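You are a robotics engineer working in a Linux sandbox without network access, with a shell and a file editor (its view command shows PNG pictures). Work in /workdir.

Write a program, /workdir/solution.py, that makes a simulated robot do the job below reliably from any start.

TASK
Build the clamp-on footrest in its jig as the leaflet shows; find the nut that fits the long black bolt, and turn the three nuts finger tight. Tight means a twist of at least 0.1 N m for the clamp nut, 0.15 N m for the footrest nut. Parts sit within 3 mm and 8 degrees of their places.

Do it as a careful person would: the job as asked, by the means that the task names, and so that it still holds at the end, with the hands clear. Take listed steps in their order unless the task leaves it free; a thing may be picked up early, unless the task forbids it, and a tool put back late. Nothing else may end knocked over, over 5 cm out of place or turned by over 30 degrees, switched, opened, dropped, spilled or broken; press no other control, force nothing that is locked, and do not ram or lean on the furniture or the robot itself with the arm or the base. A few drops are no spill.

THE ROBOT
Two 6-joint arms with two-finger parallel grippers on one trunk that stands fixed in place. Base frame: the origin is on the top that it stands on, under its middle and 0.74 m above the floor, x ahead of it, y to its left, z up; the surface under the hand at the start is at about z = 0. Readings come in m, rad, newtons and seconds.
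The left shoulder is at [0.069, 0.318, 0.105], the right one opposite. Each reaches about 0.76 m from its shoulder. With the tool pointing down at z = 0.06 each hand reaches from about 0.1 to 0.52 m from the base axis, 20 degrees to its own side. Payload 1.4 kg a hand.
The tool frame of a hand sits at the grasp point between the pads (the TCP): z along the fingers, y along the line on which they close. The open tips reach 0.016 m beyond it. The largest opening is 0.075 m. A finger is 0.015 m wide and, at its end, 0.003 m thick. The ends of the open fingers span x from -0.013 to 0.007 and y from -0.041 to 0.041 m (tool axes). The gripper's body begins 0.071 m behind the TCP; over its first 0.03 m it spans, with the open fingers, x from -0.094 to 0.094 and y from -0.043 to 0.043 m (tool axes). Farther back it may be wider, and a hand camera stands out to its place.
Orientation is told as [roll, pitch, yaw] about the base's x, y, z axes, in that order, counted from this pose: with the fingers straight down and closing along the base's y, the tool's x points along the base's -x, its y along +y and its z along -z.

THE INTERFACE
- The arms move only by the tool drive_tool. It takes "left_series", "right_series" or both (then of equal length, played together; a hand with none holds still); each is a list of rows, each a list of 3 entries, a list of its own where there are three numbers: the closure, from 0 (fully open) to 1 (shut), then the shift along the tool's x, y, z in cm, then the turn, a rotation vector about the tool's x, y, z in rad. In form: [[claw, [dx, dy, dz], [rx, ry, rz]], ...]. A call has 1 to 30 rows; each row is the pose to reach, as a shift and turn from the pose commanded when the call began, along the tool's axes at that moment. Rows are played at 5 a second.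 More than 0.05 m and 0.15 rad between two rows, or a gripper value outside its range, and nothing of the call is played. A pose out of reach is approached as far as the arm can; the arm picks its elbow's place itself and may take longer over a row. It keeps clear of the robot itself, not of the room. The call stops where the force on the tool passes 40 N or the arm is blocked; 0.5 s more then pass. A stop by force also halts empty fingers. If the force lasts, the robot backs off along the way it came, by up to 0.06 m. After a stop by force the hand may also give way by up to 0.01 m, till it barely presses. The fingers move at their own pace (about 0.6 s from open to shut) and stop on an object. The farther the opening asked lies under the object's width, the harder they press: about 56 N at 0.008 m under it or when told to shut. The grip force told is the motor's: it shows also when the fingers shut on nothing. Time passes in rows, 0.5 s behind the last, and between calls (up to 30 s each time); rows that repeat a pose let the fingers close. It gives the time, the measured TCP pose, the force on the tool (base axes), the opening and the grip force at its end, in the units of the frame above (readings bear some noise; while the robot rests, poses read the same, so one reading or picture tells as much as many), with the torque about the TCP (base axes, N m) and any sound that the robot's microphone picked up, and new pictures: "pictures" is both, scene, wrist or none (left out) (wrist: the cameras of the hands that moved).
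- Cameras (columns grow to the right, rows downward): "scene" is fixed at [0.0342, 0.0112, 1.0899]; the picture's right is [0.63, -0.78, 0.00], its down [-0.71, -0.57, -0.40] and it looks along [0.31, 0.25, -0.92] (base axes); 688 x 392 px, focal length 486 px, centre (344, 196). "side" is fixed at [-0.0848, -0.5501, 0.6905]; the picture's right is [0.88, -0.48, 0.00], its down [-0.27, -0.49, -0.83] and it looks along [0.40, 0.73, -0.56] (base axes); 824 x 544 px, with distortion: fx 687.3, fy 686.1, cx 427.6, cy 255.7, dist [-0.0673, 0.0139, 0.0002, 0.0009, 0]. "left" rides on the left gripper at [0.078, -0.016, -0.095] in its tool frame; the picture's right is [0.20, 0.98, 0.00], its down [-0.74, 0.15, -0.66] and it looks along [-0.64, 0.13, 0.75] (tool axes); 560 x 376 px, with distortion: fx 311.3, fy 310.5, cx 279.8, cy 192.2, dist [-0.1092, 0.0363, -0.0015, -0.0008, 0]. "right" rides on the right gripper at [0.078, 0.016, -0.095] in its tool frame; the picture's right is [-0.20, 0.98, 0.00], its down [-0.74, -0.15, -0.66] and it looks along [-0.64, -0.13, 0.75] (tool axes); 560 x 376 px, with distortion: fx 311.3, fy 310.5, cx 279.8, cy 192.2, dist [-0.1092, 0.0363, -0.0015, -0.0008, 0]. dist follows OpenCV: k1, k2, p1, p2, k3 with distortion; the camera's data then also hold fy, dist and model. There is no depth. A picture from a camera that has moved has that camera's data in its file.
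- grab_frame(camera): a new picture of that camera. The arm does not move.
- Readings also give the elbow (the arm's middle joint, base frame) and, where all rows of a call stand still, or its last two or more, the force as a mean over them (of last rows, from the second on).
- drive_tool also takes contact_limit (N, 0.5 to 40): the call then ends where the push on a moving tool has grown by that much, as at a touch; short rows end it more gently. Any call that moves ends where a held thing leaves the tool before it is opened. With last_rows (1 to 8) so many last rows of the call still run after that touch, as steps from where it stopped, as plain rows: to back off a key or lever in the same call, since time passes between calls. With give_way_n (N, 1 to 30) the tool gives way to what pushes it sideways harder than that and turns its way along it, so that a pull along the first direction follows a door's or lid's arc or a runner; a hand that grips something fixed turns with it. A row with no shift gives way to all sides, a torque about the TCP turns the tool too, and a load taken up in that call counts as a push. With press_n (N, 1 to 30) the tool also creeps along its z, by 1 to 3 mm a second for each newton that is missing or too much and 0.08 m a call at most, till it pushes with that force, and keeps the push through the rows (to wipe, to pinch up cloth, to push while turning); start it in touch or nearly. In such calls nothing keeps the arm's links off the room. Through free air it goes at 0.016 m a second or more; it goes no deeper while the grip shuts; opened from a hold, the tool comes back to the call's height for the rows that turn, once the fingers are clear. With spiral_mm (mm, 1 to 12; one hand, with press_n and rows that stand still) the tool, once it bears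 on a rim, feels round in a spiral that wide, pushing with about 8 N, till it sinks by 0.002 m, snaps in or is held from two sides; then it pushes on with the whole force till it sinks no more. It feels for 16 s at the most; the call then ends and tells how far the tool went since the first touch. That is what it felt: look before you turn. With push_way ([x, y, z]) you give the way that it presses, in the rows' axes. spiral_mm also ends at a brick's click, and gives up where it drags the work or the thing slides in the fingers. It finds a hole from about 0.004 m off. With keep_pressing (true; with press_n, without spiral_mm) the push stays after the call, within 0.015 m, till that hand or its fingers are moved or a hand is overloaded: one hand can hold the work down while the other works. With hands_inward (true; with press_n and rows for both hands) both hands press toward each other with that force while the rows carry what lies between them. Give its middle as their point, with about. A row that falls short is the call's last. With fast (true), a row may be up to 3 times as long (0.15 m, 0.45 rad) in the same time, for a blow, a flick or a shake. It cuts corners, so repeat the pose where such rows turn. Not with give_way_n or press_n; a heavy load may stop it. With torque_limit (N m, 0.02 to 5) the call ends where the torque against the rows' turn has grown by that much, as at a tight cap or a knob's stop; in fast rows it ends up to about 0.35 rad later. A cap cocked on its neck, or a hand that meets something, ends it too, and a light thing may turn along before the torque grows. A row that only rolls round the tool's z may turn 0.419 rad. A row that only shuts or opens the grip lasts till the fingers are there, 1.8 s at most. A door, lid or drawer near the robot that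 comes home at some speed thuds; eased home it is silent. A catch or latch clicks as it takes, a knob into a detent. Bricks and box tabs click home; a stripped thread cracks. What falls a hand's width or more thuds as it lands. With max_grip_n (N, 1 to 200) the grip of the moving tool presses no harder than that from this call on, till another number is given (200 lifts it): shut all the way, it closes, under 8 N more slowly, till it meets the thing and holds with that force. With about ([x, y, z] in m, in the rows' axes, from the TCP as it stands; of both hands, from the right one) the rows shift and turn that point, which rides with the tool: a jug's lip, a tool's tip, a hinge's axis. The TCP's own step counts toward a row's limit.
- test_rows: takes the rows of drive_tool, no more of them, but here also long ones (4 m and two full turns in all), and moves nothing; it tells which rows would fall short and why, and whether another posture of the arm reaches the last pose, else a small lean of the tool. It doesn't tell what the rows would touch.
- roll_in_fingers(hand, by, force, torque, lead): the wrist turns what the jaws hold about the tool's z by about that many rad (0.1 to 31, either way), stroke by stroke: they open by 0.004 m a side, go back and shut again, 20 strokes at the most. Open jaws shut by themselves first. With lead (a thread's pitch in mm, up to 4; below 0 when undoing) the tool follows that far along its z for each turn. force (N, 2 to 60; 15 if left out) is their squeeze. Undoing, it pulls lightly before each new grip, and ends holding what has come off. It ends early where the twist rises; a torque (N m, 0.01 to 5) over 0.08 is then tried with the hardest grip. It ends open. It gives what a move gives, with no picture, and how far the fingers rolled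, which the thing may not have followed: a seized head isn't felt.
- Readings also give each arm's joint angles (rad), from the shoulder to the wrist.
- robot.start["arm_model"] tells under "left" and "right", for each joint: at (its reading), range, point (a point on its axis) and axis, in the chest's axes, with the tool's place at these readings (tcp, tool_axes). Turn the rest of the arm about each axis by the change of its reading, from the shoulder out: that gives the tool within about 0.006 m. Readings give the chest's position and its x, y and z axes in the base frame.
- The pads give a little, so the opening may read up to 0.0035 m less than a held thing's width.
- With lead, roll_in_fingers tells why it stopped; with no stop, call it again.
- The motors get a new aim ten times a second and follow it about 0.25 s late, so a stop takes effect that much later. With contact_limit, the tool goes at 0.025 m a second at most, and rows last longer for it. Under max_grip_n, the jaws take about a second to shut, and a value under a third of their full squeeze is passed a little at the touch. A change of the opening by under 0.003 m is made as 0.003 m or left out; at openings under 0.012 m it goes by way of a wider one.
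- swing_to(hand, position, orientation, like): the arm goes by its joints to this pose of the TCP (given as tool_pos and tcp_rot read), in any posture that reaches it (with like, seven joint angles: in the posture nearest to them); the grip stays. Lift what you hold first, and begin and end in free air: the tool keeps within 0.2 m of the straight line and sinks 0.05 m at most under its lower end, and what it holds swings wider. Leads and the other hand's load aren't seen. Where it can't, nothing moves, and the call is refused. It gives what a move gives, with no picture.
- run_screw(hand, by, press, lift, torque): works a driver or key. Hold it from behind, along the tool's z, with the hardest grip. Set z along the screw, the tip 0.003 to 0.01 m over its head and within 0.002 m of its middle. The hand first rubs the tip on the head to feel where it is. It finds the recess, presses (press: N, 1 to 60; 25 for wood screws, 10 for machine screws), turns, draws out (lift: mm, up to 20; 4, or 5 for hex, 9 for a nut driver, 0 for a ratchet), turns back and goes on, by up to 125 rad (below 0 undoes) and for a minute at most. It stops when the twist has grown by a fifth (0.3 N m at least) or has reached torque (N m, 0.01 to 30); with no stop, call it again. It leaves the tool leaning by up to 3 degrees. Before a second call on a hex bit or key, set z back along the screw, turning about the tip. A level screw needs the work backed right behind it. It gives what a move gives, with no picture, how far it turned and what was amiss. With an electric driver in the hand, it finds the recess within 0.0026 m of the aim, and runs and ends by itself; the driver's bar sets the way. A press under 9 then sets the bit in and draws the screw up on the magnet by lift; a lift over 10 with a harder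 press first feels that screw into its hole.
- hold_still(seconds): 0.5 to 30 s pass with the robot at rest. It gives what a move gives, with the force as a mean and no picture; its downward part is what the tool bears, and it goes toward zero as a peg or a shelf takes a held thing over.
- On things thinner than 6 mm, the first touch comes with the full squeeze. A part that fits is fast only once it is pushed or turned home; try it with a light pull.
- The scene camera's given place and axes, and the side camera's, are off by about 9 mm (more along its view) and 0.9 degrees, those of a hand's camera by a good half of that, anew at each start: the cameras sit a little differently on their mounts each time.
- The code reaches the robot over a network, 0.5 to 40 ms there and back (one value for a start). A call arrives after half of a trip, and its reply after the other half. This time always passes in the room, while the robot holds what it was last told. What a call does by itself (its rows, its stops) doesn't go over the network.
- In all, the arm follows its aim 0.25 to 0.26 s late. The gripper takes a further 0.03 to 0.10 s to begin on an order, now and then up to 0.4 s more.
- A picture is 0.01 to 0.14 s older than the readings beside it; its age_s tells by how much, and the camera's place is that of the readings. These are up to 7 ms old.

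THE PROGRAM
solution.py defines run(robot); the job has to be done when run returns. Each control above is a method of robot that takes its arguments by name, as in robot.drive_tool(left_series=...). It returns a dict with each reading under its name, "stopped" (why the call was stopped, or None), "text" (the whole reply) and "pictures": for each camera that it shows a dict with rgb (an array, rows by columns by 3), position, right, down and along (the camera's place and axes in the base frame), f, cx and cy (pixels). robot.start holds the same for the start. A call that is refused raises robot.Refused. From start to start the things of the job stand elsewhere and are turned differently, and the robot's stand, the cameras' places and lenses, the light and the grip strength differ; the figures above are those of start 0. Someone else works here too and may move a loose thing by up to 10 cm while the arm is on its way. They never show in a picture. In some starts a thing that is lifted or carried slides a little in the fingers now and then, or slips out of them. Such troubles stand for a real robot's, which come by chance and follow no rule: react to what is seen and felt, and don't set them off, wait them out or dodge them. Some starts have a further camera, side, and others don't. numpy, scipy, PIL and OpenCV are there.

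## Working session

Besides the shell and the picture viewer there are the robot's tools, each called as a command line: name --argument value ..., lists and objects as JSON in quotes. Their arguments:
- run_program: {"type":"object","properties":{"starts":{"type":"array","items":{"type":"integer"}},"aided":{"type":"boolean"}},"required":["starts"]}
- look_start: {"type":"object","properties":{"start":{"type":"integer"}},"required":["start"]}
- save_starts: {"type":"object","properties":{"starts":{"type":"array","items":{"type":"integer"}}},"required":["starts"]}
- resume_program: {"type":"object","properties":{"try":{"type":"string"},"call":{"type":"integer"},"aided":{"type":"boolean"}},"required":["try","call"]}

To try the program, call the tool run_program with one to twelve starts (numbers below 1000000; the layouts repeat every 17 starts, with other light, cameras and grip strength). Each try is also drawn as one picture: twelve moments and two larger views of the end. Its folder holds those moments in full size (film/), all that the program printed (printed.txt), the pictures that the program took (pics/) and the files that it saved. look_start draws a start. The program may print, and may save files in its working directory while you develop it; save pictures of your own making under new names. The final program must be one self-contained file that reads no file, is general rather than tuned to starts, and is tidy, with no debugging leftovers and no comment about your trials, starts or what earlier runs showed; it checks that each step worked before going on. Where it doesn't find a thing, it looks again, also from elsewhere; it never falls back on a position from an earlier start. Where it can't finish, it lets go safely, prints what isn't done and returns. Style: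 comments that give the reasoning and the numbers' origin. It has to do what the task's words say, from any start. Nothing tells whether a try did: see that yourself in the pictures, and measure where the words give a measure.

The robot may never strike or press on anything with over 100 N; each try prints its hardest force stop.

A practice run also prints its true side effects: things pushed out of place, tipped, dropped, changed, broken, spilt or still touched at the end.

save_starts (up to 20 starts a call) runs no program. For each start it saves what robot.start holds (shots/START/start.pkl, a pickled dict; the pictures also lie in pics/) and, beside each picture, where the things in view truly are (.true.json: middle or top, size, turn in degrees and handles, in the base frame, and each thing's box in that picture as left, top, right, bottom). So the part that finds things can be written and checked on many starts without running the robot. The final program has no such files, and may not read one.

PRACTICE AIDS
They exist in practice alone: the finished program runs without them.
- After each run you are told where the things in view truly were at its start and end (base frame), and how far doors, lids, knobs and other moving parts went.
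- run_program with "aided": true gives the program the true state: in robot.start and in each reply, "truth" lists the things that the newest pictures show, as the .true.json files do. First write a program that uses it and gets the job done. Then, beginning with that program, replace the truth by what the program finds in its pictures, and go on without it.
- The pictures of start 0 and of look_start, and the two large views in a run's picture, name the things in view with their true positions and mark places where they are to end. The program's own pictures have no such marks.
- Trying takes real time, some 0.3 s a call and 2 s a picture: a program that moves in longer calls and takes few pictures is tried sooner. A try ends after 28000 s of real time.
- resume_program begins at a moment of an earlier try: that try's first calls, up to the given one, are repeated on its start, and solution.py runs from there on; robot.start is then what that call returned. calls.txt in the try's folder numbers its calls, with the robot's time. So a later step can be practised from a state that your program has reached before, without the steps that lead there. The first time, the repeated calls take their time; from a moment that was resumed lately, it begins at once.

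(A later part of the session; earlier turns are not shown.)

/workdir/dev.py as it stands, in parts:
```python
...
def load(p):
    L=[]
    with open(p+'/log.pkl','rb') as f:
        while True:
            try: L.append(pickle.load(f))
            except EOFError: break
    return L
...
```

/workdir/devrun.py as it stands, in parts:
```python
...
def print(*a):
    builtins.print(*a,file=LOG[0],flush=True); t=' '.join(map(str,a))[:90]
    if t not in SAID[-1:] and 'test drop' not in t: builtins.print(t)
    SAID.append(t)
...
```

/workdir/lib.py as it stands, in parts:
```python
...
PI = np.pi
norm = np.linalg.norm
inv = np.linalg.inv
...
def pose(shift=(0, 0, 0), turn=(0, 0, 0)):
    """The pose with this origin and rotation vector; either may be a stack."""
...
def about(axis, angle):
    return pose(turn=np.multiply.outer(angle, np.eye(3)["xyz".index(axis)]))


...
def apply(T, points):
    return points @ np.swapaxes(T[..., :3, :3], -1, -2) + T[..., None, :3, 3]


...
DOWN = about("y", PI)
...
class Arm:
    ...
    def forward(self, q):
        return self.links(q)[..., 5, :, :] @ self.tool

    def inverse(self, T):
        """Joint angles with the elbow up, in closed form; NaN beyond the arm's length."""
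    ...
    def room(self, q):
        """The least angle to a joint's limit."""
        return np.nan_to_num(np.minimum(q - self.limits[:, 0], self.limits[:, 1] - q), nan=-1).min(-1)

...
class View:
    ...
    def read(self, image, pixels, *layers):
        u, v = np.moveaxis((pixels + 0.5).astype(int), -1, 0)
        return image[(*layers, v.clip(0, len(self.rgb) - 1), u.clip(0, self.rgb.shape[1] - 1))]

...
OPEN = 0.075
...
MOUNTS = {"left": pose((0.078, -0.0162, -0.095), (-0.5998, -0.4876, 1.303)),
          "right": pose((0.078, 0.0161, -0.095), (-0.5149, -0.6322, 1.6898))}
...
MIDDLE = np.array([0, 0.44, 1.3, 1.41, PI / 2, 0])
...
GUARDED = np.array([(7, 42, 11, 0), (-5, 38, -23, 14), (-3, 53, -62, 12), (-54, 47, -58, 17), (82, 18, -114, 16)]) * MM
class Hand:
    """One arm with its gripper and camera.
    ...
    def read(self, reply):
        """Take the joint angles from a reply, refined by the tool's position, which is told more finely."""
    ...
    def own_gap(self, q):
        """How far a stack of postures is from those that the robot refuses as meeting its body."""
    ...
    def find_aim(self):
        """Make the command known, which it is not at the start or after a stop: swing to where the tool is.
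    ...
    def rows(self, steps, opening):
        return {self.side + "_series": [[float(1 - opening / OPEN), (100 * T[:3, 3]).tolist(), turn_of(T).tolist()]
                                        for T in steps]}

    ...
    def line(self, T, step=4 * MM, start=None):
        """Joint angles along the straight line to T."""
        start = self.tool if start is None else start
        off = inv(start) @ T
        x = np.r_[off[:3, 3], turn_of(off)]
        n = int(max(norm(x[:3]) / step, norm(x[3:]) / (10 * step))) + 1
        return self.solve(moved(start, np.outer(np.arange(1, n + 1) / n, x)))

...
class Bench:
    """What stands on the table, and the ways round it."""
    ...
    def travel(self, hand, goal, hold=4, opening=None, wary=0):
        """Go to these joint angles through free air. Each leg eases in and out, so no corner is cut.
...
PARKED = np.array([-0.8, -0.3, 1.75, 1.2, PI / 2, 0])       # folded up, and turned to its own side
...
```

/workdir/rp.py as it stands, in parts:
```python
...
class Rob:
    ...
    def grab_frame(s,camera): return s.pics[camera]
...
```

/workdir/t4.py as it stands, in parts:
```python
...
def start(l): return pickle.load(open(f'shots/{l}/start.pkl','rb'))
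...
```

```bash
cd /workdir && cat src/k_job.py | sed -n 331,600p; cat mk.sh build.py; cat dev.py | head -80
```

```text
        if self.part("bracket"):
            return self.right_bolt(step)
        self.check(step)
        if not step.thing or step.stuck:
            self.dropped["bolt"] = step.aim[:3, 3]
            self.install(step)

    def right_bolt(self, step):
        """Stand the long bolt upright under the bracket, which has tilted with it and keeps it from being lifted."""
        hand, bolt, (T, widths, costs) = self.hand, step.thing, grips("bolt")
        choices = (twins("bolt")[:, None] @ T).reshape(-1, 4, 4), np.tile(widths, 6), np.tile(costs, 6)
        for _ in range(3):
            self.look_in_jig(step, 5)
            if tilt_of(bolt.T) < 0.1:
                return
            upright = self.expected(step)
            plan = plan_grip(self.bench, hand, choices, [raised(T[None], LIFT) for T in (bolt.T, upright)], bolt, self.spurned)
            if not plan:
                break
            part = self.take_hold(hand, bolt, bolt.T[None], plan)
            hand.glide(upright @ inv(part) @ hand.tool, 2 * MM, free=False)
            note(" righted", mm(plan[1][:3, 3]), hand.reply["left_force"])
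            bolt.T = upright
            self.let_go(hand, plan[2] + 2 * GAP)
        print("The long bolt leans; tightening the clamp may yet right it.")

    def start_nut(self, step):
        """Give the held nut its first turn, pressing it lightly onto the thread. Returns its pose."""
        hand = self.hand
        nut = hand.tool @ hand.held.T
        axis = pose(nut[:3, 3]) @ about("z", yaw_of(nut))
        path = hand.solve(up(-2 * MM) @ axis @ about("z", -np.arange(1, 19) * PI / 27) @ inv(hand.held.T))
        free = (hand.arm.room(path) > 0.02) & (self.bench.clearance(hand, path, hand.width + 2 * GAP) > 0)
        path = path[np.cumprod(free).astype(bool)]
        if len(path):
            hand.follow(path, free=False)
        note(" nut on", mm(inv(self.jig.T) @ inv(hand.error) @ nut[:, 3]), len(path))
        place = (inv(hand.error) @ nut)[:3, 3] - (0, 0, THREADS[step.kind][0] * len(path) / 54)
        return pose(place) @ about("z", yaw_of(inv(hand.error) @ hand.tool @ hand.held.T))

    def strokes(self, step):
        """The grip with which a nut can be turned farthest at a time, its width, and the turns from and to."""
        hand, nut = self.hand, step.thing
        yaws, lowest = np.arange(0, 2 * PI, PI / 36), (self.jig.T @ step.seat)[2, 3]
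        poses = up([min(lowest - nut.T[2, 3], 0), 0, 0.014])[:, None] @ pose(nut.T[:3, 3]) @ about("z", yaws)
        best = -np.inf,
        for grip, width, cost in zip(*grips(step.kind)):
            q = hand.solve(poses @ grip)
            free = (hand.arm.room(q) > 0.06).all(0)
            for level in q:
                free[free] = self.bench.clearance(hand, level[free], width + 2 * GAP, skip=[nut]) > 1 * MM
            runs, count = ndimage.label(np.tile(free, 2))
            for run in range(1, count + 1):
                first, last = np.flatnonzero(runs == run)[[0, -1]] * PI / 36
                merit = min(last - first, PI + 0.1) - 4 * cost
                if merit > best[0] and last - first > PI / 3 + 0.15:
                    trim = max(last - first - PI - 0.1, 0) / 2
                    best = merit, grip, width, last - trim, first + trim
        if len(best) == 1:
            raise Trouble(f"there is no room to turn the {step.kind}")
        note(" strokes pitch %.1f" % -np.arctan2(-best[1][2, 0], -best[1][2, 2]), np.round(best[3:], 2))
        return best[1:]

    def turn_nut(self, step, most):
        """Turn a nut down by up to so many radians. Returns how far it went, and whether it is tight."""
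        hand, nut = self.hand, step.thing
        pitch, _, twist = THREADS[step.kind]
        grip, width, high, low = self.strokes(step)
        opening, turned, tight, error = width + 2 * GAP, 0, False, None

        def tool_for(yaw, rise=0):
            return pose(nut.T[:3, 3] + np.outer(rise, (0, 0, 1))) @ about("z", yaw) @ grip

        while turned < most - 0.05 and not tight:
            start = high - (high - yaw_of(nut.T)) % (PI / 3)        # the fingers meet two flats
            hand.grip(opening)
            if error is None:
                self.bench.travel(hand, hand.solve(tool_for(start, 0.014)[0]))
                view = hand.look_close()
                _, (camera,) = measure([view], [], [], [self.jig, *self.seated])
                error = view.T @ inv(camera)
                hand.glide(error @ tool_for(start)[0], 3 * MM)
            else:
                now = start - (start - end) % (2 * PI)
                hand.follow(hand.solve(error @ tool_for(np.linspace(now, start, int((start - now) / 0.12) + 2)[1:])))
            hand.settle(error @ tool_for(start)[0], 1.2 * MM, tries=2)
            self.shut(hand, step.kind, width)
            if hand.width < width - 4 * MM:
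                raise Trouble(f"the {step.kind} is not on its thread")
            w0 = hand.width  # DEV
            yaws = np.linspace(start, max(low, start - most + turned), 30)
            yaws = np.linspace(start, yaws[-1], int((start - yaws[-1]) / 0.1) + 2)[1:]
            try:
                hand.follow(hand.solve(error @ tool_for(yaws, (yaws - start) * pitch / (2 * PI) - 0.5 * MM)),
                            free=False, torque_limit=twist)
            except Stopped:
                tight = True
            end = start - wrap(start - yaw_of(inv(error) @ hand.tool @ inv(grip)) - 2) - 2
            turned += start - end
            nut.T = pose(nut.T[:3, 3] - (0, 0, (start - end) * pitch / (2 * PI))) @ about("z", end)
            note("  T %.2f z%.1f w%.1f/%.1f m%.2f" % (start - end, nut.T[2, 3] * 1000, w0 * 1000, hand.width * 1000, hand.reply["left_moment"][2]), end="")
        self.let_go(hand, opening, 0.03)
        note("")
        return turned, tight

    def tighten(self, steps):
        """Run nuts down to their seats, and then tighten them by turns, so that the clamp stays level."""
        def above(step):
            return step.thing.T[2, 3] - step.seat[2, 3]

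        def check(step):
            self.check(step)
            if not step.thing:
                raise Trouble(f"the {step.kind} is not on its thread")

        for step in steps:
            self.turn_nut(step, 2 * PI * above(step) / THREADS[step.kind][0] - PI)
            check(step)
        settled = 0     # how many strokes in a row have ended tight, all but the first of them at once
        for step in steps * 8:
            turned, tight = self.turn_nut(step, 2 * PI)
            settled = settled + 1 if tight and turned < 0.5 else int(tight)
            if settled > len(steps):
                break
            if above(step) < -2 * MM:
                check(step)
        else:
            raise Trouble(f"the {step.kind} does not get tight")
        for step in steps:
            check(step)
            if above(step) > 2.5 * MM:
                raise Trouble(f"the {step.kind} binds before it is down")

    def advance(self, step):
        """Get a step done from wherever it stands. Like nuts are tightened when the last of them is on."""
        alike = self.alike(step)
        for other in alike[:alike.index(step) + 1]:
            if not other.thing or other.stuck:
                self.mend_bolt()
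                self.install(other)
        if self.part("bolt"):           # now the rubber is the tallest loose part
            self.hand.floor = 0.09
        if step is alike[-1]:
            if step.kind in THREADS:
                self.mend_bolt()
                self.tighten(alike)
            for other in alike:
                other.done = True

    def recover(self, step):
        """Get the hands empty and into free air, and see what has become of the step's part."""
        self.free_hands(step)
        for other in self.alike(step):
            if other.aim is not None:       # what slips out over its seat may well fall into it
                self.check(other)
                if not other.thing:
                    self.dropped[step.kind], other.aim = other.aim[:3, 3], None

    def free_hands(self, step):
        if not self.helper.held and self.bench.lowest(self.helper, self.helper.q[None])[0] > 0.08:
            with contextlib.suppress(Trouble):      # it is tried again when the other hand has moved
                self.park(self.helper)
        for hand in self.hands:
            if hand.held:
                self.give_up_load(hand, step)
            if self.bench.clearance(hand, hand.q, floor=0.06)[0] < 0.008:
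                self.let_go(hand, hand.width + 2 * GAP * (hand.opening == 0))
        self.park(self.helper)

    def give_up_load(self, hand, step):
        """Put down what a hand holds or, if that has slipped out, note where."""
        kind, from_jig = hand.held.kind, norm((hand.tool - self.jig.T)[:2, 3])
        hand.grip(0, SQUEEZE.get(kind, 200))
        if hand.width < hand.held_width - 3 * MM:
            note("TROUBLE dropped at", mm(hand.tool[:3, 3]))
            self.dropped[kind] = apply(hand.tool, hand.held.centre[None])[0]
            self.let_go(hand, hand.held_width + 2 * GAP, 0.02)
            if from_jig < 0.1:
                return
        else:
            self.bench.back_off(hand, 0.11 if from_jig < 0.1 else 0.02)
            self.look_at_held(hand)
            self.put_aside(hand, self.jig.T @ step.seat)
        for other in self.alike(step):
            other.aim = other.thing and other.aim

    def lift_hands(self):
        for hand in self.hands:
            self.bench.back_off(hand, 0.02)

    def attempt(self, action, recover):
        """Do something, and try again after trouble."""
        for tries in range(TRIES):
            try:
                if tries:
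                    recover()
                return action()
            except Trouble as trouble:
                print("Trouble:", trouble)
        raise Trouble(f"given up after {TRIES} tries")

    def set_up(self):
        for action in (self.look_over_table, self.calibrate_helper):
            self.attempt(action, self.lift_hands)
        # The two bolts are one step of the leaflet. Next to the arm's base, the long one needs all the room there is.
        if any(norm(bolt.centre[:2] - self.hand.arm.base) < 0.085 for bolt in self.loose("bolt")):
            self.steps[:2] = self.steps[1::-1]

    def do(self, step):
        self.used = []
        self.attempt(lambda: self.advance(step), lambda: self.recover(step))

    def withdraw(self):
        """End with the hands empty and clear of the work."""
        step = next((step for step in self.steps if not step.done), self.steps[-1])
        try:
            self.attempt(lambda: (self.free_hands(step), self.park(self.hand)), self.lift_hands)
        except Trouble:
            for hand in self.hands:
                if hand.held:
                    print(f"The {hand.side} hand keeps hold of the {hand.held.kind}: it cannot be put down safely.")


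def run(robot):
    job = Job(robot)
    try:
        job.set_up()
        for step in job.steps:
            job.do(step)
    except Exception as error:      # whatever it is, the hands have to be got clear
        print("Stopped:", error)
    job.withdraw()
    left = [step.kind for step in job.steps if not step.done]
    print("Not done: " + ", ".join(left) if left else "The footrest is built, and its three nuts are tight.")
#!/bin/bash
# mk.sh [resume checkpoint or -] [last step] [hook]
cd /workdir; r=None; [ -n "$1" ] && [ "$1" != - ] && r="'$1'"
printf "\nRESUME=$r\nLAST=${2:-10}\ndef HOOK(job): ${3:-pass}\n" > cfg.py; python3 build.py devrun.py cfg.py; python3 -c "import ast;ast.parse(open('solution.py').read())"
"""python3 build.py [extra files]: concatenates src/*.py (and dev files) into solution.py"""
import sys,glob
src=''.join(open(f).read() for f in sorted(glob.glob('/workdir/src/*.py')))
open('/workdir/lib.py','w').write(src)
open('/workdir/solution.py','w').write(src+''.join(open(f).read() for f in sys.argv[1:]))
import pickle,time,numpy as np
from kin import *
class Log:
    """records every call and reply"""
    def __init__(s,robot):
        s.r=robot; s.start=robot.start; s.Refused=robot.Refused; s.f=open('log.pkl','wb'); s.n=0; s.last=robot.start
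        pickle.dump(('start',{},robot.start),s.f); s.f.flush()
    def __getattr__(s,name):
        def f(**k):
            t=time.time()
            s.n+=1
            r=getattr(s.r,name)(**k)
            if 'left_joint angles' in r: s.last=r
            r2=dict(r); r2['_real']=time.time()-t; r2['_n']=s.n
            pickle.dump((name,k,r2),s.f); s.f.flush()
            return r
        return f
    def note(s,tag,**k): pickle.dump(('note:'+tag,k,{}),s.f); s.f.flush()
def load(p):
    L=[]
    with open(p+'/log.pkl','rb') as f:
        while True:
            try: L.append(pickle.load(f))
            except EOFError: break
    return L
class H:
    def __init__(s,robot,hand):
        s.r=robot; s.h=hand; s.arm=Arm(robot.start,hand); s.last=robot.start; s.claw=0; s.cp=None
    @property
    def p(s): return np.array(s.last[s.h+'_tool_pos'])
    @property
    def R(s): return rpy2R(s.last[s.h+'_tcp_rot'])
    @property
    def q(s): return np.array(s.last[s.h+'_joint angles'])[IDX]
    def swing(s,p,R):
        s.last=s.r.swing_to(hand=s.h,position=[float(x) for x in p],orientation=[float(x) for x in R2rpy(R)]); s.cp=np.array(p,float); s.cR=R
        s.r.note('cmd',p=s.cp,R=s.cR)
    def path(s,poses,**k):
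        rows=[[s.claw,(100*s.cR.T@(p-s.cp)).tolist(),Rot.from_matrix(s.cR.T@R).as_rotvec().tolist()] for p,R in poses]
        s.last=s.r.drive_tool(**{s.h+'_series':rows},**k); s.cp=np.array(poses[-1][0],float); s.cR=poses[-1][1]
        s.r.note('cmd',p=s.cp,R=s.cR)
        return s.last
    def go(s,p,R,step=0.03,astep=0.12,hold=0,**k):
        p=np.array(p,float); w=Rot.from_matrix(R@s.cR.T).as_rotvec()
        n=min(30-hold,int(max(1,np.ceil(np.linalg.norm(p-s.cp)/step),np.ceil(np.linalg.norm(w)/astep))))
        return s.path([(s.cp+(p-s.cp)*i/n,rv(w*i/n)@s.cR) for i in range(1,n+1)]+[(p,R)]*hold,**k)
    def look(s): return s.r.grab_frame(camera=s.h)['pictures'][s.h]
import io,sys
class _P(pickle.Pickler):
    def persistent_id(s,o):
        if isinstance(o,Log): return ('robot',)
        if isinstance(o,type) and o.__name__ in('Job','Hand','Arm','Bench','Thing','Shape','View','Step','Chart'): return ('class',o.__name__)
        if type(o).__name__=='Shape':
            g=type(o).__init__.__globals__
            for k,v in [*g['SHAPES'].items(),('jig',g['JIG'])]:
                if v is o: return ('shape',k)
def save(job,robot,name):
    with open(name+'.ck','wb') as f: _P(f).dump((job,robot.n))
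    r=robot.last; pickle.dump((r['time'],np.r_[r['left_joint angles'],r['right_joint angles']]),open(name+'.key','wb'))
    return robot.n
def restore(path,robot,g):
    class U(pickle.Unpickler):
        def persistent_load(s,p):
            if p[0]=='robot': return robot
            if p[0]=='class': return g[p[1]]
            return g['JIG'] if p[1]=='jig' else g['SHAPES'][p[1]]
    job,n=U(open('/workdir/runs/'+path+'.ck','rb')).load()
    if robot is not None: robot.n=n
    return job

def which(start,prefix):
    import glob
    q=np.r_[start['left_joint angles'],start['right_joint angles']]; best=[]
    for f in glob.glob('/workdir/runs/%s*/s*.key'%(prefix or '')):
        t,k=pickle.load(open(f,'rb')); best.append((round(np.abs(k-q).sum()+abs(t-start['time'])/100,2),f[14:-4]))
    return min(best)[1]
def upgrade(job,first):
    if not hasattr(job,"dropped"): job.dropped={}
    job.lookouts=[]; job.bench.wary=0
    for h in job.hands:
```

```bash
cd /workdir && sed -n 600,680p runs/040_start192/calls.txt | cut -c1-220; ls runs/040_start192 runs/040_start192/film; ls runs/040_start192/pics | tail -12; cat devrun.py; sed -n 80,120p dev.py
```

```text
600 1327.8 s grab_frame
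601 1335.1 s drive_tool
602 1335.2 s grab_frame
603 1339.6 s drive_tool
604 1339.6 s grab_frame
605 1346.2 s drive_tool
606 1346.9 s drive_tool
607 1347.0 s grab_frame
608 1349.2 s drive_tool
609 1349.2 s grab_frame
610 1355.8 s drive_tool
611 1357.9 s drive_tool
612 1358.0 s grab_frame
613 1362.2 s drive_tool
614 1362.3 s grab_frame
615 1365.1 s drive_tool
616 1365.1 s grab_frame
617 1368.6 s drive_tool
618 1368.6 s grab_frame
619 1374.4 s drive_tool
620 1374.5 s grab_frame
621 1379.4 s drive_tool
622 1379.5 s grab_frame
623 1381.1 s drive_tool
624 1386.7 s drive_tool
625 1387.4 s swing_to
626 1388.4 s drive_tool
627 1389.2 s swing_to
628 1390.3 s drive_tool
629 1391.2 s drive_tool
630 1392.0 s swing_to
631 1392.7 s drive_tool
632 1394.5 s drive_tool
633 1395.4 s drive_tool
634 1396.2 s swing_to
635 1396.9 s drive_tool
636 1398.7 s drive_tool
637 1399.6 s drive_tool
638 1400.4 s swing_to
639 1401.1 s drive_tool
640 1402.9 s drive_tool
641 1403.8 s drive_tool
642 1404.6 s swing_to
643 1405.3 s drive_tool
644 1407.1 s drive_tool
645 1408.0 s drive_tool
646 1408.8 s swing_to
647 1409.5 s drive_tool
648 1411.3 s drive_tool
649 1412.2 s drive_tool
650 1413.0 s swing_to
651 1413.8 s drive_tool
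652 1415.5 s drive_tool
653 1416.5 s drive_tool
654 1417.2 s swing_to
655 1418.0 s drive_tool
656 1419.7 s drive_tool
657 1420.7 s drive_tool
658 1421.4 s swing_to
659 1422.2 s drive_tool
660 1422.9 s swing_to
661 1423.6 s drive_tool
662 1424.4 s swing_to
663 1425.1 s drive_tool
664 1425.9 s swing_to
665 1426.6 s drive_tool
666 1427.4 s swing_to
667 1428.1 s drive_tool
668 1428.9 s swing_to
669 1429.6 s drive_tool
670 1430.4 s swing_to
671 1431.1 s drive_tool
672 1431.9 s swing_to
673 1432.7 s drive_tool
runs/040_start192:
calls.txt
film
film.png
pics
printed.txt
solution.py

runs/040_start192/film:
00_0s.png
01_41s.png
02_87s.png
03_140s.png
04_230s.png
05_333s.png
06_468s.png
07_641s.png
08_886s.png
09_1046s.png
10_1228s.png
11_1433s.png
666_left.json
666_left.png
669_left.json
669_left.png
671_left.json
671_left.png
673_left.json
673_left.png
675_left.json
675_left.png
677_left.json
677_left.png


import sys,time,pickle,os,traceback,builtins; sys.path.insert(0,'/workdir')
import dev
LOG=[]; SAID=[]
def note(*a,**k):
    builtins.print(*a,**k,file=LOG[0],flush=True)
    if a and str(a[0]).startswith(('TROUBLE',)): builtins.print(str(a[0]),*a[1:])
def print(*a):
    builtins.print(*a,file=LOG[0],flush=True); t=' '.join(map(str,a))[:90]
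    if t not in SAID[-1:] and 'test drop' not in t: builtins.print(t)
    SAID.append(t)
def mm(v): return str(np.round(np.asarray(v)*1000,1).tolist()).replace(' ','')
def run(robot):
    LOG[:]=[open('notes.txt','w')]
    robot=dev.Log(robot); np.set_printoptions(suppress=True,linewidth=200)
    try:
        if robot.start['time']>1:
            ck=dev.which(robot.start,RESUME); print('resumed',ck); job=dev.restore(ck,robot,globals()); first=int(ck.split('/s')[1]); dev.upgrade(job,first)
        else:
            job=Job(robot); job.set_up(); first=0; note('checkpoint 0 call',dev.save(job,robot,'s0'))
        HOOK(job)
        for i in range(first,LAST):
            job.do(job.steps[i]); note('checkpoint',i+1,'call',dev.save(job,robot,'s%d'%(i+1)))
        print('DONE')
    except Trouble as t: print('FAILED',[s.kind for s in job.steps if not s.done][0],t)
    except Exception: builtins.print(traceback.format_exc()[-330:]); return
    job.withdraw()

def DROPS(job,groups=((0,3,6,9),(1,4,7),(2,5,8)),fs=(0,.5,.85,1)):
    """practice only: opens the fingers on the way to the jig, to try the recovery"""
    import re
    rng=np.random.default_rng(int(abs(job.robot.start['left_tool_pos'][0])*1e4)+int(abs(job.robot.start['right_tool_pos'][1])*1e4))
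    todo={i:rng.choice(fs) for i in groups[rng.integers(len(groups))]}
    order=leaflet_steps(); h=job.hand; now=[None]
    install=Job.install; follow=Hand.follow; fetch=Workshop.fetch
    Job.tighten=lambda s,steps: None
    def fetch2(s,kind,ways):
        r=fetch(s,kind,ways); now[0]=s._i; return r
    def install2(s,step):
        s._i=next(i for i,o in enumerate(order) if o.kind==step.kind and np.allclose(o.seat,step.seat)); now[0]=None
        return install(s,step)
    def follow2(s,path,*a,**k):
        if s.held and now[0] in todo and len(np.atleast_2d(path))>3:
            f=todo.pop(now[0]); path=np.atleast_2d(path); follow(s,path[:max(1,int(f*len(path)))],*a,**k)
            s.grip(s.width+.008); s.grip(0); print('DROP',s.held.kind,f,mm((s.tool@s.held.T)[:3,3]),'jig',mm((inv(job.jig.T)@s.tool@s.held.T)[:2,3]))
            raise Stopped('test drop')
        return follow(s,path,*a,**k)
    Job.install=install2; Hand.follow=follow2; Workshop.fetch=fetch2
    for h in job.hands:
        if h.sample: h.sample.crept=np.eye(4)
    if not hasattr(job,'failed'):
        job.failed=[]; job.last_seen={}; job.lying=None
        for i,s in enumerate(job.steps): s.aim=s.thing.T if s.thing else None; s.stuck=False; s.done=i<first
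```

```bash
cd /workdir && python3 - <<'E'
import json,glob
for f in sorted(glob.glob('runs/040_start192/pics/*_left.json'))[-12:]:
    d=json.load(open(f)); print(f[-14:],{k:(v if not isinstance(v,list) else [round(x,3) for x in v]) for k,v in d.items() if k in('position','along')})
E
cat mont.py | head -20
python3 build.py
cat > probe.py <<'E'

def run(robot):
    np.set_printoptions(suppress=True,linewidth=200,precision=3)
    s=robot.start
    print({k:v for k,v in s.items() if k.startswith('left') or k in('stopped','time')})
    print(s['text'][:600])
    import pickle; pickle.dump({k:v for k,v in s.items() if k!='pictures'},open('state.pkl','wb'))
    for d in ((1,0,0),(-1,0,0),(0,1,0),(0,-1,0),(0,0,1),(0,0,-1)):
        R=(pose(turn=Rotation.from_euler('xyz',s['left_tcp_rot']).as_rotvec())@DOWN)[:3,:3]
        v=R.T@np.array(d,float)
        print(d,robot.test_rows(left_series=[[0,(v*k).tolist(),[0,0,0]] for k in (0.3,1,3)])['text'][:400])
    robot.grab_frame(camera='scene'); robot.grab_frame(camera='left')
E
python3 build.py probe.py
```

```text
/652_left.json {'position': [0.217, 0.263, 0.167], 'along': [0.929, -0.087, -0.358]}
/654_left.json {'position': [0.298, 0.156, 0.2], 'along': [0.359, 0.714, -0.601]}
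/656_left.json {'position': [0.042, 0.086, 0.226], 'along': [0.331, 0.138, -0.933]}
/658_left.json {'position': [-0.028, 0.266, 0.19], 'along': [0.47, -0.746, -0.472]}
/661_left.json {'position': [0.222, 0.201, 0.192], 'along': [-0.698, -0.473, -0.538]}
/663_left.json {'position': [0.222, 0.201, 0.189], 'along': [-0.697, -0.479, -0.534]}
/666_left.json {'position': [0.039, 0.091, 0.223], 'along': [0.351, 0.029, -0.936]}
/669_left.json {'position': [0.028, 0.113, 0.253], 'along': [0.301, 0.104, -0.948]}
/671_left.json {'position': [0.12, 0.091, 0.261], 'along': [-0.079, 0.144, -0.986]}
/673_left.json {'position': [-0.011, 0.107, 0.226], 'along': [0.165, 0.125, -0.978]}
/675_left.json {'position': [-0.004, 0.301, 0.186], 'along': [-0.021, -0.876, -0.481]}
/677_left.json {'position': [-0.197, 0.195, 0.192], 'along': [0.797, -0.382, -0.467]}
import sys, cv2, numpy as np
def mont(ims, cols, out, labels=None):
    h=max(i.shape[0] for i in ims); w=max(i.shape[1] for i in ims)
    rows=(len(ims)+cols-1)//cols
    M=np.zeros((rows*h,cols*w,3),np.uint8)
    for k,i in enumerate(ims):
        i=i.copy()
        if i.ndim==2: i=cv2.cvtColor(i,cv2.COLOR_GRAY2BGR)
        if labels: cv2.putText(i,str(labels[k]),(4,18),cv2.FONT_HERSHEY_SIMPLEX,0.6,(0,255,255),2)
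        M[k//cols*h:k//cols*h+i.shape[0],k%cols*w:k%cols*w+i.shape[1]]=i
    cv2.imwrite(out,M)
if __name__=='__main__':
    out=sys.argv[1]; cols=int(sys.argv[2]); fs=sys.argv[3:]
    mont([cv2.imread(f) for f in fs],cols,out,[f.split('/')[-1][:-4] if 'shots' not in f else f.split('/')[1] for f in fs])
```

resume_program --try "040_start192" --call 624

```text
start 192: the program ran to its end; ended at 1387 s after 8 calls; force stops 0; side effects: none; picture: runs/041_start192/film.png
truly, at the start (base frame, m): clamp u-bolt middle [0.233, 0.385, 0.033], turned -90.0 degrees; long black footrest bolt middle [0.233, 0.474, 0.053], turned -55.0 degrees; crash bar tube middle [0.362, 0.328, 0.014], turned -80.0 degrees; clamp saddle middle [0.473, 0.432, 0.007], turned 122.0 degrees; footrest bracket middle [0.215, 0.139, 0.009], turned -78.0 degrees; footrest rubber middle [0.414, 0.473, 0.036], turned 4.0 degrees; footrest washer middle [0.392, 0.087, 0.01], turned -129.0 degrees; clamp nut middle [0.144, 0.385, 0.006], turned -47.0 degrees; clamp nut middle [0.055, 0.103, 0.006], turned 19.0 degrees; footrest nut middle [0.113, 0.23, 0.007], turned 171.0 degrees; large bezel middle [0.343, -0.185, 0.007], turned -90.0 degrees; warning bulb middle [0.223, -0.308, 0.016], turned -90.0 degrees; warning bulb middle [0.223, -0.266, 0.016], turned -90.0 degrees; leaflet middle [0.607, -0.355, 0.133], turned -90.0 degrees; speedometer middle [0.25, -0.19, 0.013], turned -90.0 degrees; small bezel middle [0.338, -0.103, 0.007], turned -90.0 degrees
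truly, at the end (base frame, m): clamp u-bolt middle [0.348, 0.26, 0.042], turned -90.0 degrees; long black footrest bolt middle [0.348, 0.188, 0.099], turned -150.0 degrees; crash bar tube middle [0.348, 0.26, 0.034], turned -89.0 degrees; clamp saddle middle [0.349, 0.26, 0.049], turned 90.0 degrees; footrest bracket middle [0.349, 0.233, 0.059], turned -91.0 degrees; footrest rubber middle [0.414, 0.473, 0.036], turned 4.0 degrees; footrest washer middle [0.392, 0.087, 0.01], turned -129.0 degrees; clamp nut middle [0.349, 0.241, 0.075], turned 29.0 degrees; clamp nut middle [-0.033, 0.114, 0.006], turned 10.0 degrees; footrest nut middle [0.113, 0.23, 0.007], turned 171.0 degrees; warning bulb middle [0.223, -0.35, 0.016], turned -90.0 degrees; warning bulb middle [0.223, -0.308, 0.016], turned -90.0 degrees; warning bulb middle [0.223, -0.266, 0.016], turned -90.0 degrees; friction plate middle [0.275, -0.735, 0.012], turned -90.0 degrees; friction plate middle [0.142, -0.735, 0.012], turned -90.0 degrees; speedometer middle [0.25, -0.19, 0.013], turned -90.0 degrees
truly, parts that move: door lever turns from 0 (shut) to 40 (open) degrees: -0 at the start, -0 to -0 on the way, -0 at the end
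{'stopped': None, 'time': 1386.7, 'left_tool_pos': [-0.0259, 0.1088, 0.0491], 'left_tcp_rot': [0.04, -0.08, -2.463], 'left_force': [-0.8, 0.6, 2.9], 'left_moment': [0.03, -0.07, 0.02], 'left_width': 0.0233, 'left_grip_force': 0.1, 'left_joint angles': [2.077, -0.124, 0.0, 2.236, 0.941, 1.578, -0.384], 'left_elbow': [0.0661, 0.311, 0.367], 'left hand out of reach, approached as far as the arm can': "row 25 (row 25: the arm would meet the robot's body; short by 0.003 m and 0.035 rad)", "left joints allow a turn about the tool's z of": [1.745, 0.0]}
time: 1386.7
left_tool_pos: [-0.0259, 0.1088, 0.0491]
left_tcp_rot: [0.04, -0.08, -2.463]
left_force: [-0.8, 0.6, 2.9]
left_moment: [0.03, -0.07, 0.02]
left_width: 0.0233
left_grip_force: 0.1
left_joint angles: [2.077, -0.124, 0.0, 2.236, 0.941, 1.578, -0.384]
left_elbow: [0.0661, 0.311, 0.367]
left hand out of reach, approached as far as the arm can: row 25 (row 25: the arm would meet the robot's body; short by 0.003 m and 0.035 rad)
right_tool_pos: [0.2352, -0.4831, 0.2154]
right_tcp_rot: [-0.006, -0.503, -0.798]
right_force: [0.5, -0.9, -0.6]
right_moment: [0.06, 0.04, 0.0]
right_width: 0.0
(1, 0, 0) left hand would fall short: row 1, 2, 3 (row 1: the arm would meet the robot's body; short by 0.003 m and 0.0 rad; no clear posture reaches the last pose from here; it does with the tool turned by [-0.035, -0.262, 0.017] rad about the base axes)
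(-1, 0, 0) every row is in reach
(0, 1, 0) every row is in reach
(0, -1, 0) left hand would fall short: row 1, 2, 3 (row 1: the arm would meet the robot's body; short by 0.003 m and 0.0 rad; no clear posture reaches the last pose from here; it does with the tool turned by [-0.035, -0.262, 0.017] rad about the base axes)
(0, 0, 1) left hand would fall short: row 2, 3 (row 2: the arm would meet the robot's body; short by 0.01 m and 0.0 rad; no clear posture reaches the last pose from here; it does with the tool turned by [-0.035, -0.262, 0.017] rad about the base axes)
(0, 0, -1) every row is in reach
```

```bash
cd /workdir && cat > probe.py <<'E'

def run(robot):
    import pickle,re
    np.set_printoptions(suppress=True,linewidth=200,precision=3)
    hands=[Hand(robot,s) for s in('left','right')]; hands[0].other,hands[1].other=hands[1],hands[0]
    bench=Bench(hands); bench.lean=np.inf
    rng=np.random.default_rng(1); out=[]
    for h in hands[::-1]: bench.travel(h,PARKED)
    for h in hands:
        h.find_aim(); sg=1 if h.side=='left' else -1
        n=0
        while n<(170 if sg>0 else 50):
            a=sg*rng.uniform(-0.2,2.4); z=rng.choice([0.01,0.02,0.04,0.06,0.09,0.12,0.16,0.2]); 
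            Rm=about('z',rng.uniform(-PI,PI))@about('y',rng.uniform(-0.7,0.7)*(rng.uniform()<0.7))@DOWN
            r=np.linspace(0.2,0.02,19)
            T=pose(np.c_[r*np.cos(a),r*np.sin(a),np.full(len(r),z)])@Rm
            q=h.arm.inverse(T)
            ok=np.cumprod((h.arm.room(q)>0.03)&(h.own_gap(q)>0.02)).astype(bool)
            first=np.flatnonzero((h.arm.room(q)>0.03)&(h.own_gap(q)>0.02))
            if len(first)<8 or np.ptp(first)!=len(first)-1 or first[-1]<14 or first[0]>5: continue
            q=q[first]
            wide=np.r_[q[0,0]*0.6,MIDDLE[1:5],q[0,5]]
            path=np.vstack([np.linspace(h.aim,wide,6)[1:],np.linspace(wide,q[0],6)[1:-1],q])
            steps=inv(h.arm.forward(h.aim))@h.arm.forward(path)
            try: t=robot.test_rows(**h.rows(steps,OPEN))['text']
            except robot.Refused as e: continue
            n+=1; out.append((h.side,path,t))
        print(len(out),out[-1][2][:300])
    pickle.dump(out,open('pole.pkl','wb'))
E
python3 build.py probe.py
```

```text
(no output)
```

run_program --starts '[192]' --aided true

```text
start 192: the program ran to its end; ended at 20 s after 226 calls; force stops 0; side effects: none; picture: runs/042_start192/film.png
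truly, at the start (base frame, m): clamp u-bolt middle [0.233, 0.385, 0.033], turned -90.0 degrees; long black footrest bolt middle [0.233, 0.474, 0.053], turned -55.0 degrees; crash bar tube middle [0.362, 0.328, 0.014], turned -80.0 degrees; clamp saddle middle [0.473, 0.432, 0.007], turned 122.0 degrees; footrest bracket middle [0.215, 0.139, 0.009], turned -78.0 degrees; footrest rubber middle [0.414, 0.473, 0.036], turned 4.0 degrees; footrest washer middle [0.392, 0.087, 0.01], turned -129.0 degrees; clamp nut middle [0.144, 0.385, 0.006], turned -47.0 degrees; clamp nut middle [0.055, 0.103, 0.006], turned 19.0 degrees; footrest nut middle [0.113, 0.23, 0.007], turned 171.0 degrees; large bezel middle [0.343, -0.185, 0.007], turned -90.0 degrees; warning bulb middle [0.223, -0.308, 0.016], turned -90.0 degrees; warning bulb middle [0.223, -0.266, 0.016], turned -90.0 degrees; leaflet middle [0.607, -0.355, 0.133], turned -90.0 degrees; speedometer middle [0.25, -0.19, 0.013], turned -90.0 degrees; small bezel middle [0.338, -0.103, 0.007], turned -90.0 degrees
truly, at the end (base frame, m): clamp u-bolt middle [0.233, 0.385, 0.033], turned -90.0 degrees; long black footrest bolt middle [0.233, 0.474, 0.053], turned -55.0 degrees; crash bar tube middle [0.362, 0.328, 0.014], turned -80.0 degrees; clamp saddle middle [0.473, 0.432, 0.007], turned 122.0 degrees; footrest bracket middle [0.215, 0.139, 0.009], turned -78.0 degrees; footrest rubber middle [0.414, 0.473, 0.036], turned 4.0 degrees; footrest washer middle [0.392, 0.087, 0.01], turned -129.0 degrees; clamp nut middle [0.144, 0.385, 0.006], turned -47.0 degrees; clamp nut middle [0.055, 0.103, 0.006], turned 19.0 degrees; footrest nut middle [0.113, 0.23, 0.007], turned 171.0 degrees; warning bulb middle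 [0.223, -0.35, 0.016], turned -90.0 degrees; warning bulb middle [0.223, -0.308, 0.016], turned -90.0 degrees; warning bulb middle [0.223, -0.266, 0.016], turned -90.0 degrees; friction plate middle [0.275, -0.735, 0.012], turned -90.0 degrees; friction plate middle [0.142, -0.735, 0.012], turned -90.0 degrees; speedometer middle [0.25, -0.19, 0.013], turned -90.0 degrees
170 left hand would fall short: row 18, 19, 20, 21, 22, 23, 24 (row 18: the arm would meet the robot's body; short by 0.004 m and 0.0 rad; no clear posture reaches the last pose from here; it does with the tool turned by [-0.262, 0.436, -0.087] rad about the base axes)
220 right hand would fall short: row 6, 7, 8, 9, 10, 11, 12, 13, 14, 15, 16, 17, 18, 19, 20, 21, 22, 23, 24, 25, 26, 27, 28 (row 6: the arm would meet the robot's body; short by 0.004 m and 0.017 rad; no clear posture reaches the last pose from here)
```

```bash
cd /workdir && cp old/final_039/solution.py solution.py && cat > t64.py <<'E'
import pickle,re,numpy as np
from lib import *
np.set_printoptions(suppress=True,linewidth=200,precision=1)
out=pickle.load(open('runs/042_start192/pole.pkl','rb'))
st=pickle.load(open('runs/041_start192/state.pkl','rb'))
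class R: pass
r=R(); r.start=pickle.load(open([f for f in __import__('glob').glob('shots/*/start.pkl')][0],'rb'))
H={s:Hand(r,s) for s in('left','right')}
print(H['left'].arm.base)
rows=[]
for side,path,t in out:
    m=re.search(r'row (\d+): ([^;]*); short by ([\d.]+) m and ([\d.]+)',t)
    if not m: print('none',t[:60]); continue
    k=int(m[1])-1
    if k<10: continue
    h=H[side]
    balls = np.vstack([GUARDED[:-1], GUARDED[:-1] * (1, -1, 1, 1),GUARDED[-1:] * (1, np.sign(MOUNTS[side][1, 3]), 1, 1)])
    T0,T1=h.arm.forward(path[k-1:k+1])
    T=pose((T0-T1)[:3,3]*min(float(m[3])/0.01,1))@T1
    at=apply(T,balls[:,:3]); d=norm(at[:,:2],axis=1)-balls[:,3]; j=d.argmin()
    q=h.arm.inverse(T)
    g,rad,arm,th=h.balls(q[None],OPEN)
    dg=norm(g[0,:,:2],axis=1)-rad
    rows.append((at[j,2]*1e3,d[j]*1e3,j,dg.min()*1e3,g[0,dg.argmin(),2]*1e3,norm(arm[0,:,:2],axis=1).min()*1e3,float(m[4]),T[2,3]*1e3,m[2][-12:]))
rows.sort()
for r in rows: print(np.array(r[:-1]),r[-1] if 'body' not in r[-1] else '')
E
python3 t64.py | awk 'NR<4 || NR%2==0' | head -100
```

```text
[0.1 0.3]
none every row is in reach
none every row is in reach
none every row is in reach
[ 14.9  47.1   4.   44.8 145.6 177.2   0.   20.1] 
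[45.1 80.3  7.  50.9 37.1 89.2  0.  10.1] 
[ 55.   51.8   4.   39.9 185.8 196.1   0.   60.1] 
[ 59.9  48.5   3.   45.1  69.1 112.1   0.   10. ] 
[ 66.4  53.    2.   49.2  59.3 117.5   0.   10. ] 
[ 69.9  46.8   7.   44.4  75.9 104.2   0.   10.1] 
[ 70.8  44.    6.   43.8  72.8 109.    0.   10.1] 
[ 72.1  44.9   6.   44.1  74.6 109.9   0.   10.1] 
[ 72.1  45.    6.   44.6  75.1 113.9   0.   10.1] 
[ 80.4  42.2   6.   42.3  84.8 107.7   0.   20.1] 
[ 82.1  43.3   6.   41.7  84.8 109.5   0.   20.1] 
[93.7 29.6  6.  29.5 98.6 97.1  0.  40.1] 
[ 98.1  30.2   7.   28.6 104.3  93.8   0.   40.1] 
[ 98.1  51.5   7.   26.8 104.5 108.4   0.   40.1] 
[102.9  36.6   8.   20.6 114.9  74.9   0.   20.1] 
[105.6  55.3   3.   25.3 103.5  76.6   0.   60. ] 
[110.8  24.1   6.    8.3 126.3  47.7   0.   60.1] 
[118.   40.8   3.   11.8 124.1  92.4   0.   60. ] 
[118.1  23.8   7.   20.9 124.3  85.1   0.   60.1] 
[119.2  32.4   6.   30.3 123.8 121.8   0.   60.1] 
[122.1  39.8   6.   35.3 124.6 116.7   0.   60.1] 
[124.   13.3   8.    5.6 106.6 151.1   0.   10. ] 
[135.9  32.3   7.   29.5 139.9 105.5   0.   60.1] 
[142.6  25.6   6.   19.4 136.2 103.    0.   90.1] 
[146.3   8.1   8.   -3.9 128.3 123.5   0.   40.1] 
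[148.1  50.3   7.   11.8 157.   65.1   0.   90.1] 
[151.9  29.7   6.   27.7 134.6  81.5   0.   90.1] 
[152.1  23.    6.   20.2 154.1  95.6   0.   90.1] 
[154.1  25.4   8.    7.  156.  100.8   0.   40.1] 
[155.3  42.9   8.   34.6 138.1 109.3   0.   20. ] 
[159.6  17.3   8.    0.5 143.8 167.1   0.   20.1] 
[164.1  11.2   7.    9.4 168.3  88.4   0.   90.1] 
[174.   33.4   8.   18.3 175.9 105.2   0.   60. ] 
[176.4  30.7   8.   15.9 159.7 165.8   0.   39.9] 
[178.4   8.8   7.   -2.  183.9  60.6   0.  120.1] 
[182.    6.6   6.   -1.7 160.4  54.7   0.  120.1] 
[182.5   5.9   5.  -13.9 273.1  34.1   0.  160. ] 
[188.9  38.6   8.   26.  171.  145.6   0.   60. ] 
[198.   51.2   8.   41.5 181.7 153.8   0.   60. ] 
[204.1  28.9   8.   20.9 185.9 113.8   0.   90.1] 
[218.1   8.9   7.   -6.2 243.6  52.1   0.  160.1] 
[221.7  -5.8   6.   -0.2 179.   49.7   0.  160.1] 
[235.   -1.9   7.   -9.8 269.5  69.9   0.  160. ] 
[257.6   2.    8.   -9.8 239.2  92.7   0.  160.1] 
[274.1   3.4   8.   -4.8 255.6 109.    0.  160.1] 
```

```bash
cd /workdir && cat > t64.py <<'E'
import pickle,re,numpy as np
from lib import *
from scipy.optimize import least_squares
np.set_printoptions(suppress=True,linewidth=200,precision=1)
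out=pickle.load(open('runs/042_start192/pole.pkl','rb'))
class R: pass
r=R(); r.start=pickle.load(open([f for f in __import__('glob').glob('shots/*/start.pkl')][0],'rb'))
H={s:Hand(r,s) for s in('left','right')}
Ts=[];S=[];Q=[]
for side,path,t in out:
    m=re.search(r'row (\d+): ([^;]*); short by ([\d.]+) m and ([\d.]+)',t)
    if not m: continue
    k=int(m[1])-1
    if k<10: continue
    h=H[side]
    T0,T1=h.arm.forward(path[k-1:k+1])
    T=pose((T0-T1)[:3,3]*min(float(m[3])/0.01,1))@T1
    Ts.append(T); S.append(1 if side=='left' else -1); Q.append(h.arm.inverse(T))
q=np.array([2.077,-0.124,2.236,0.941,1.578,-0.384]); Ts.append(pose((0.0003,0,0))@H['left'].arm.forward(q)); S.append(1)
Ts=np.array(Ts); S=np.array(S); print(len(Ts),Ts[-1][:3,3]*1e3)
def pts(G,extra):
    b=np.vstack([G[:-1],G[:-1]*(1,-1,1,1),G[-1:],extra]); b=np.repeat(b[None],len(S),0); b[:,8,1]*=S
    return np.einsum('nab,nkb->nka',Ts[:,:3,:3],b[...,:3])+Ts[:,None,:3,3],b[...,3]
def box_(p,x): return norm(np.maximum(abs(p-(x[4],0,0))-abs(x[:3]),0),axis=-1)-x[3]
def gaps(x):
    p,rad=pts(GUARDED,np.array([[x[5],0,x[6],x[7]],[x[8],0,x[9],x[10]]]))
    return box_(p,x)-rad
best=None
rng=np.random.default_rng(0)
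for i in range(25):
    x0=np.array([0.02,0.02,0.08,0.03,0,-0.06,-0.09,0.03,0.03,-0.12,0.02])+rng.normal(0,0.012,11)
    s=least_squares(lambda x:np.r_[gaps(x).min(1),0.02*(x-x0)],x0,loss='soft_l1',f_scale=0.002)
    if best is None or s.cost<best.cost: best=s
x=best.x; g=gaps(x); print(x*1e3); print(np.sort(g.min(1))*1e3); print('fail',g[-1]*1e3); print(np.bincount(g.argmin(1)))
for i in np.argsort(-abs(g.min(1)))[:12]: print(S[i],g[i].min()*1e3,Ts[i][:3,3]*1e3,Ts[i][:3,2]*10,Ts[i][:3,0]*10)
E
python3 t64.py
```

```text
90 [-25.4 108.8  49.6]
[  60.5   85.6  239.6  -16.7   25.2  -60.6 -100.7   16.7   20.6 -138.8   16.7]
[-0.3 -0.3 -0.3 -0.3 -0.3 -0.3 -0.3 -0.3 -0.3 -0.3 -0.3 -0.3 -0.3 -0.3 -0.3 -0.3 -0.3 -0.3 -0.3 -0.3 -0.3 -0.3 -0.3 -0.3 -0.3 -0.3 -0.3 -0.3 -0.3 -0.3 -0.3 -0.3 -0.3 -0.3 -0.3 -0.3 -0.3 -0.3 -0.3
 -0.3 -0.3 -0.3 -0.3 -0.3 -0.3 -0.3 -0.3 -0.3 -0.3 -0.3 -0.3 -0.3 -0.3 -0.3 -0.3 -0.3 -0.1 -0.  -0.  -0.  -0.  -0.  -0.  -0.  -0.  -0.  -0.  -0.  -0.  -0.  -0.  -0.  -0.  -0.   0.   0.7  0.7  0.7
  0.7  0.7  0.7  0.7  0.7  0.7  0.7  2.7  2.7  2.7  2.7  2.7]
fail [16.7  2.7  4.7 -0.  77.1 56.9 76.2 66.6 70.6 33.4 47.3]
[ 0  4  0 18  0  1  0 41 10  1 15]
1 2.732301499127574 [ 84.1 -11.1 160.1] [ 1.7 -0.6 -9.8] [-9.3  3.2 -1.8]
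1 2.732301499127574 [ 56.4  41.4 160.1] [  0.   0. -10.] [-9.7 -2.4 -0. ]
1 2.732301499127574 [ 33.6  -3.6 200. ] [ 1.4 -5.8 -8. ] [-1.9  7.8 -6. ]
1 2.732301499127574 [ -1.1  84.2 200. ] [-0.6 -2.4 -9.7] [ 2.5  9.4 -2.5]
-1 2.732301499127574 [88.9 13.3 20. ] [-1.4 -3.2 -9.4] [-3.8 -8.6  3.5]
1 0.7323014991275738 [65.1 59.1 60.1] [-6.   0.5 -8. ] [-8.   0.7  6. ]
1 0.7323014991275738 [45.  21.6 20.1] [-4.8 -1.  -8.7] [-8.5 -1.8  4.9]
1 0.7323014991275738 [69.8  3.8 40.1] [-5.   1.4 -8.5] [-8.2  2.3  5.2]
-1 0.7323014991275738 [ 59.3 -45.9 120. ] [ -0.6   0.1 -10. ] [-9.7  2.4  0.6]
-1 0.7323014991275738 [ 48.9   4.  120. ] [  0.   0. -10.] [-10.    0.9  -0. ]
-1 0.7323014991275738 [69.3 -9.9 39.9] [-3.1  2.  -9.3] [-7.8  5.1  3.7]
-1 0.7323014991275738 [ 85.5 -38.7  60. ] [-3.4 -2.6 -9.1] [-7.2 -5.4  4.2]
```

```bash
cd /workdir && python3 - <<'E'
src=open('t64.py').read().split('def box_')[0]
exec(src)
def sd(d): return norm(np.maximum(d,0),axis=-1)+np.minimum(d.max(-1),0)
def cyl(p,R,H,cx=0,r=0): return sd(np.stack([norm(p[...,:2]-(cx,0),axis=-1)-R+r,p[...,2]-H+r],-1))-r
def bx(p,a,b,H,cx=0): return sd(np.stack([abs(p[...,0]-cx)-a,abs(p[...,1])-b,p[...,2]-H],-1))
ex=np.array([[-0.06,0,-0.09,0.03],[0.03,0,-0.12,0.02]])
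p,rad=pts(GUARDED,ex)
for name,f,x0 in (('cyl',lambda x:cyl(p,*x),[0.045,0.1,0,0.01]),('box',lambda x:bx(p,*x),[0.04,0.04,0.1,0]),
   ('cyl+cyl',lambda x:np.minimum(cyl(p,x[0],x[1],x[2]),cyl(p,x[3],x[4])),[0.045,0.1,0,0.02,0.2]),
   ('box+cyl',lambda x:np.minimum(bx(p,*x[:4]),cyl(p,x[4],x[5])),[0.04,0.04,0.1,0,0.02,0.2])):
    s=least_squares(lambda x:(f(x)-rad).min(1),x0,loss='soft_l1',f_scale=0.003); g=(f(s.x)-rad)
    print(name,s.x*1e3,np.percentile(g.min(1),[0,5,25,50,75,95,100])*1e3,'fail',g[-1].min()*1e3)
# picture of the nearest balls
import matplotlib
E
python3 - <<'E'
src=open('/workdir/t64.py').read().split('def box_')[0]
import os; os.chdir('/workdir'); import sys; sys.path.insert(0,'.')
exec(src)
import cv2
ex=np.array([[-0.06,0,-0.09,0.03]])
p,rad=pts(GUARDED,ex)
img=np.full((700,1200,3),255,np.uint8)
for i in range(len(p)):
  for k in range(p.shape[1]):
    x,y,z=p[i,k]; r=rad[i,k]
    col=(0,0,255) if i==len(p)-1 else (160,160,160) if k<8 else (255,120,0) if k==8 else (0,180,0)
    cv2.circle(img,(int(20+2500*np.hypot(x,y)),int(680-2500*z)),int(2500*r)+1,col,1)
    if z<0.13: cv2.circle(img,(int(850+2500*x),int(350-2500*y)),int(2500*r)+1,col,1)
cv2.drawMarker(img,(850,350),(0,0,0)); cv2.line(img,(20,0),(20,700),(0,0,0))
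cv2.imwrite('v/pole.png',img)
E
```

```text
90 [-25.4 108.8  49.6]
cyl [ 44161.5 610908.6     -3.5 887103.5] [-25.8 -13.6  -5.2   0.4   5.3  22.1  45.6] fail 3.087793052312007
box [ 43.8  25.5 144.    2.7] [-25.9 -21.2 -11.1  -0.5   5.8  25.7  67.7] fail 0.7272361121905581
cyl+cyl [ 45.3 100.4   2.3   9.5 222.2] [-17.9 -14.4  -3.6  -0.7   4.8  20.6  47.1] fail 0.8688205242445914
box+cyl [ 5116.7    30.4   100.7 -5072.2     9.7   222.4] [-17.9 -14.   -5.4  -0.7   4.8  20.5  46.9] fail 1.0981712227180473
90 [-25.4 108.8  49.6]Traceback (most recent call last):
  File "<stdin>", line 14, in <module>
ModuleNotFoundError: No module named 'matplotlib'
```

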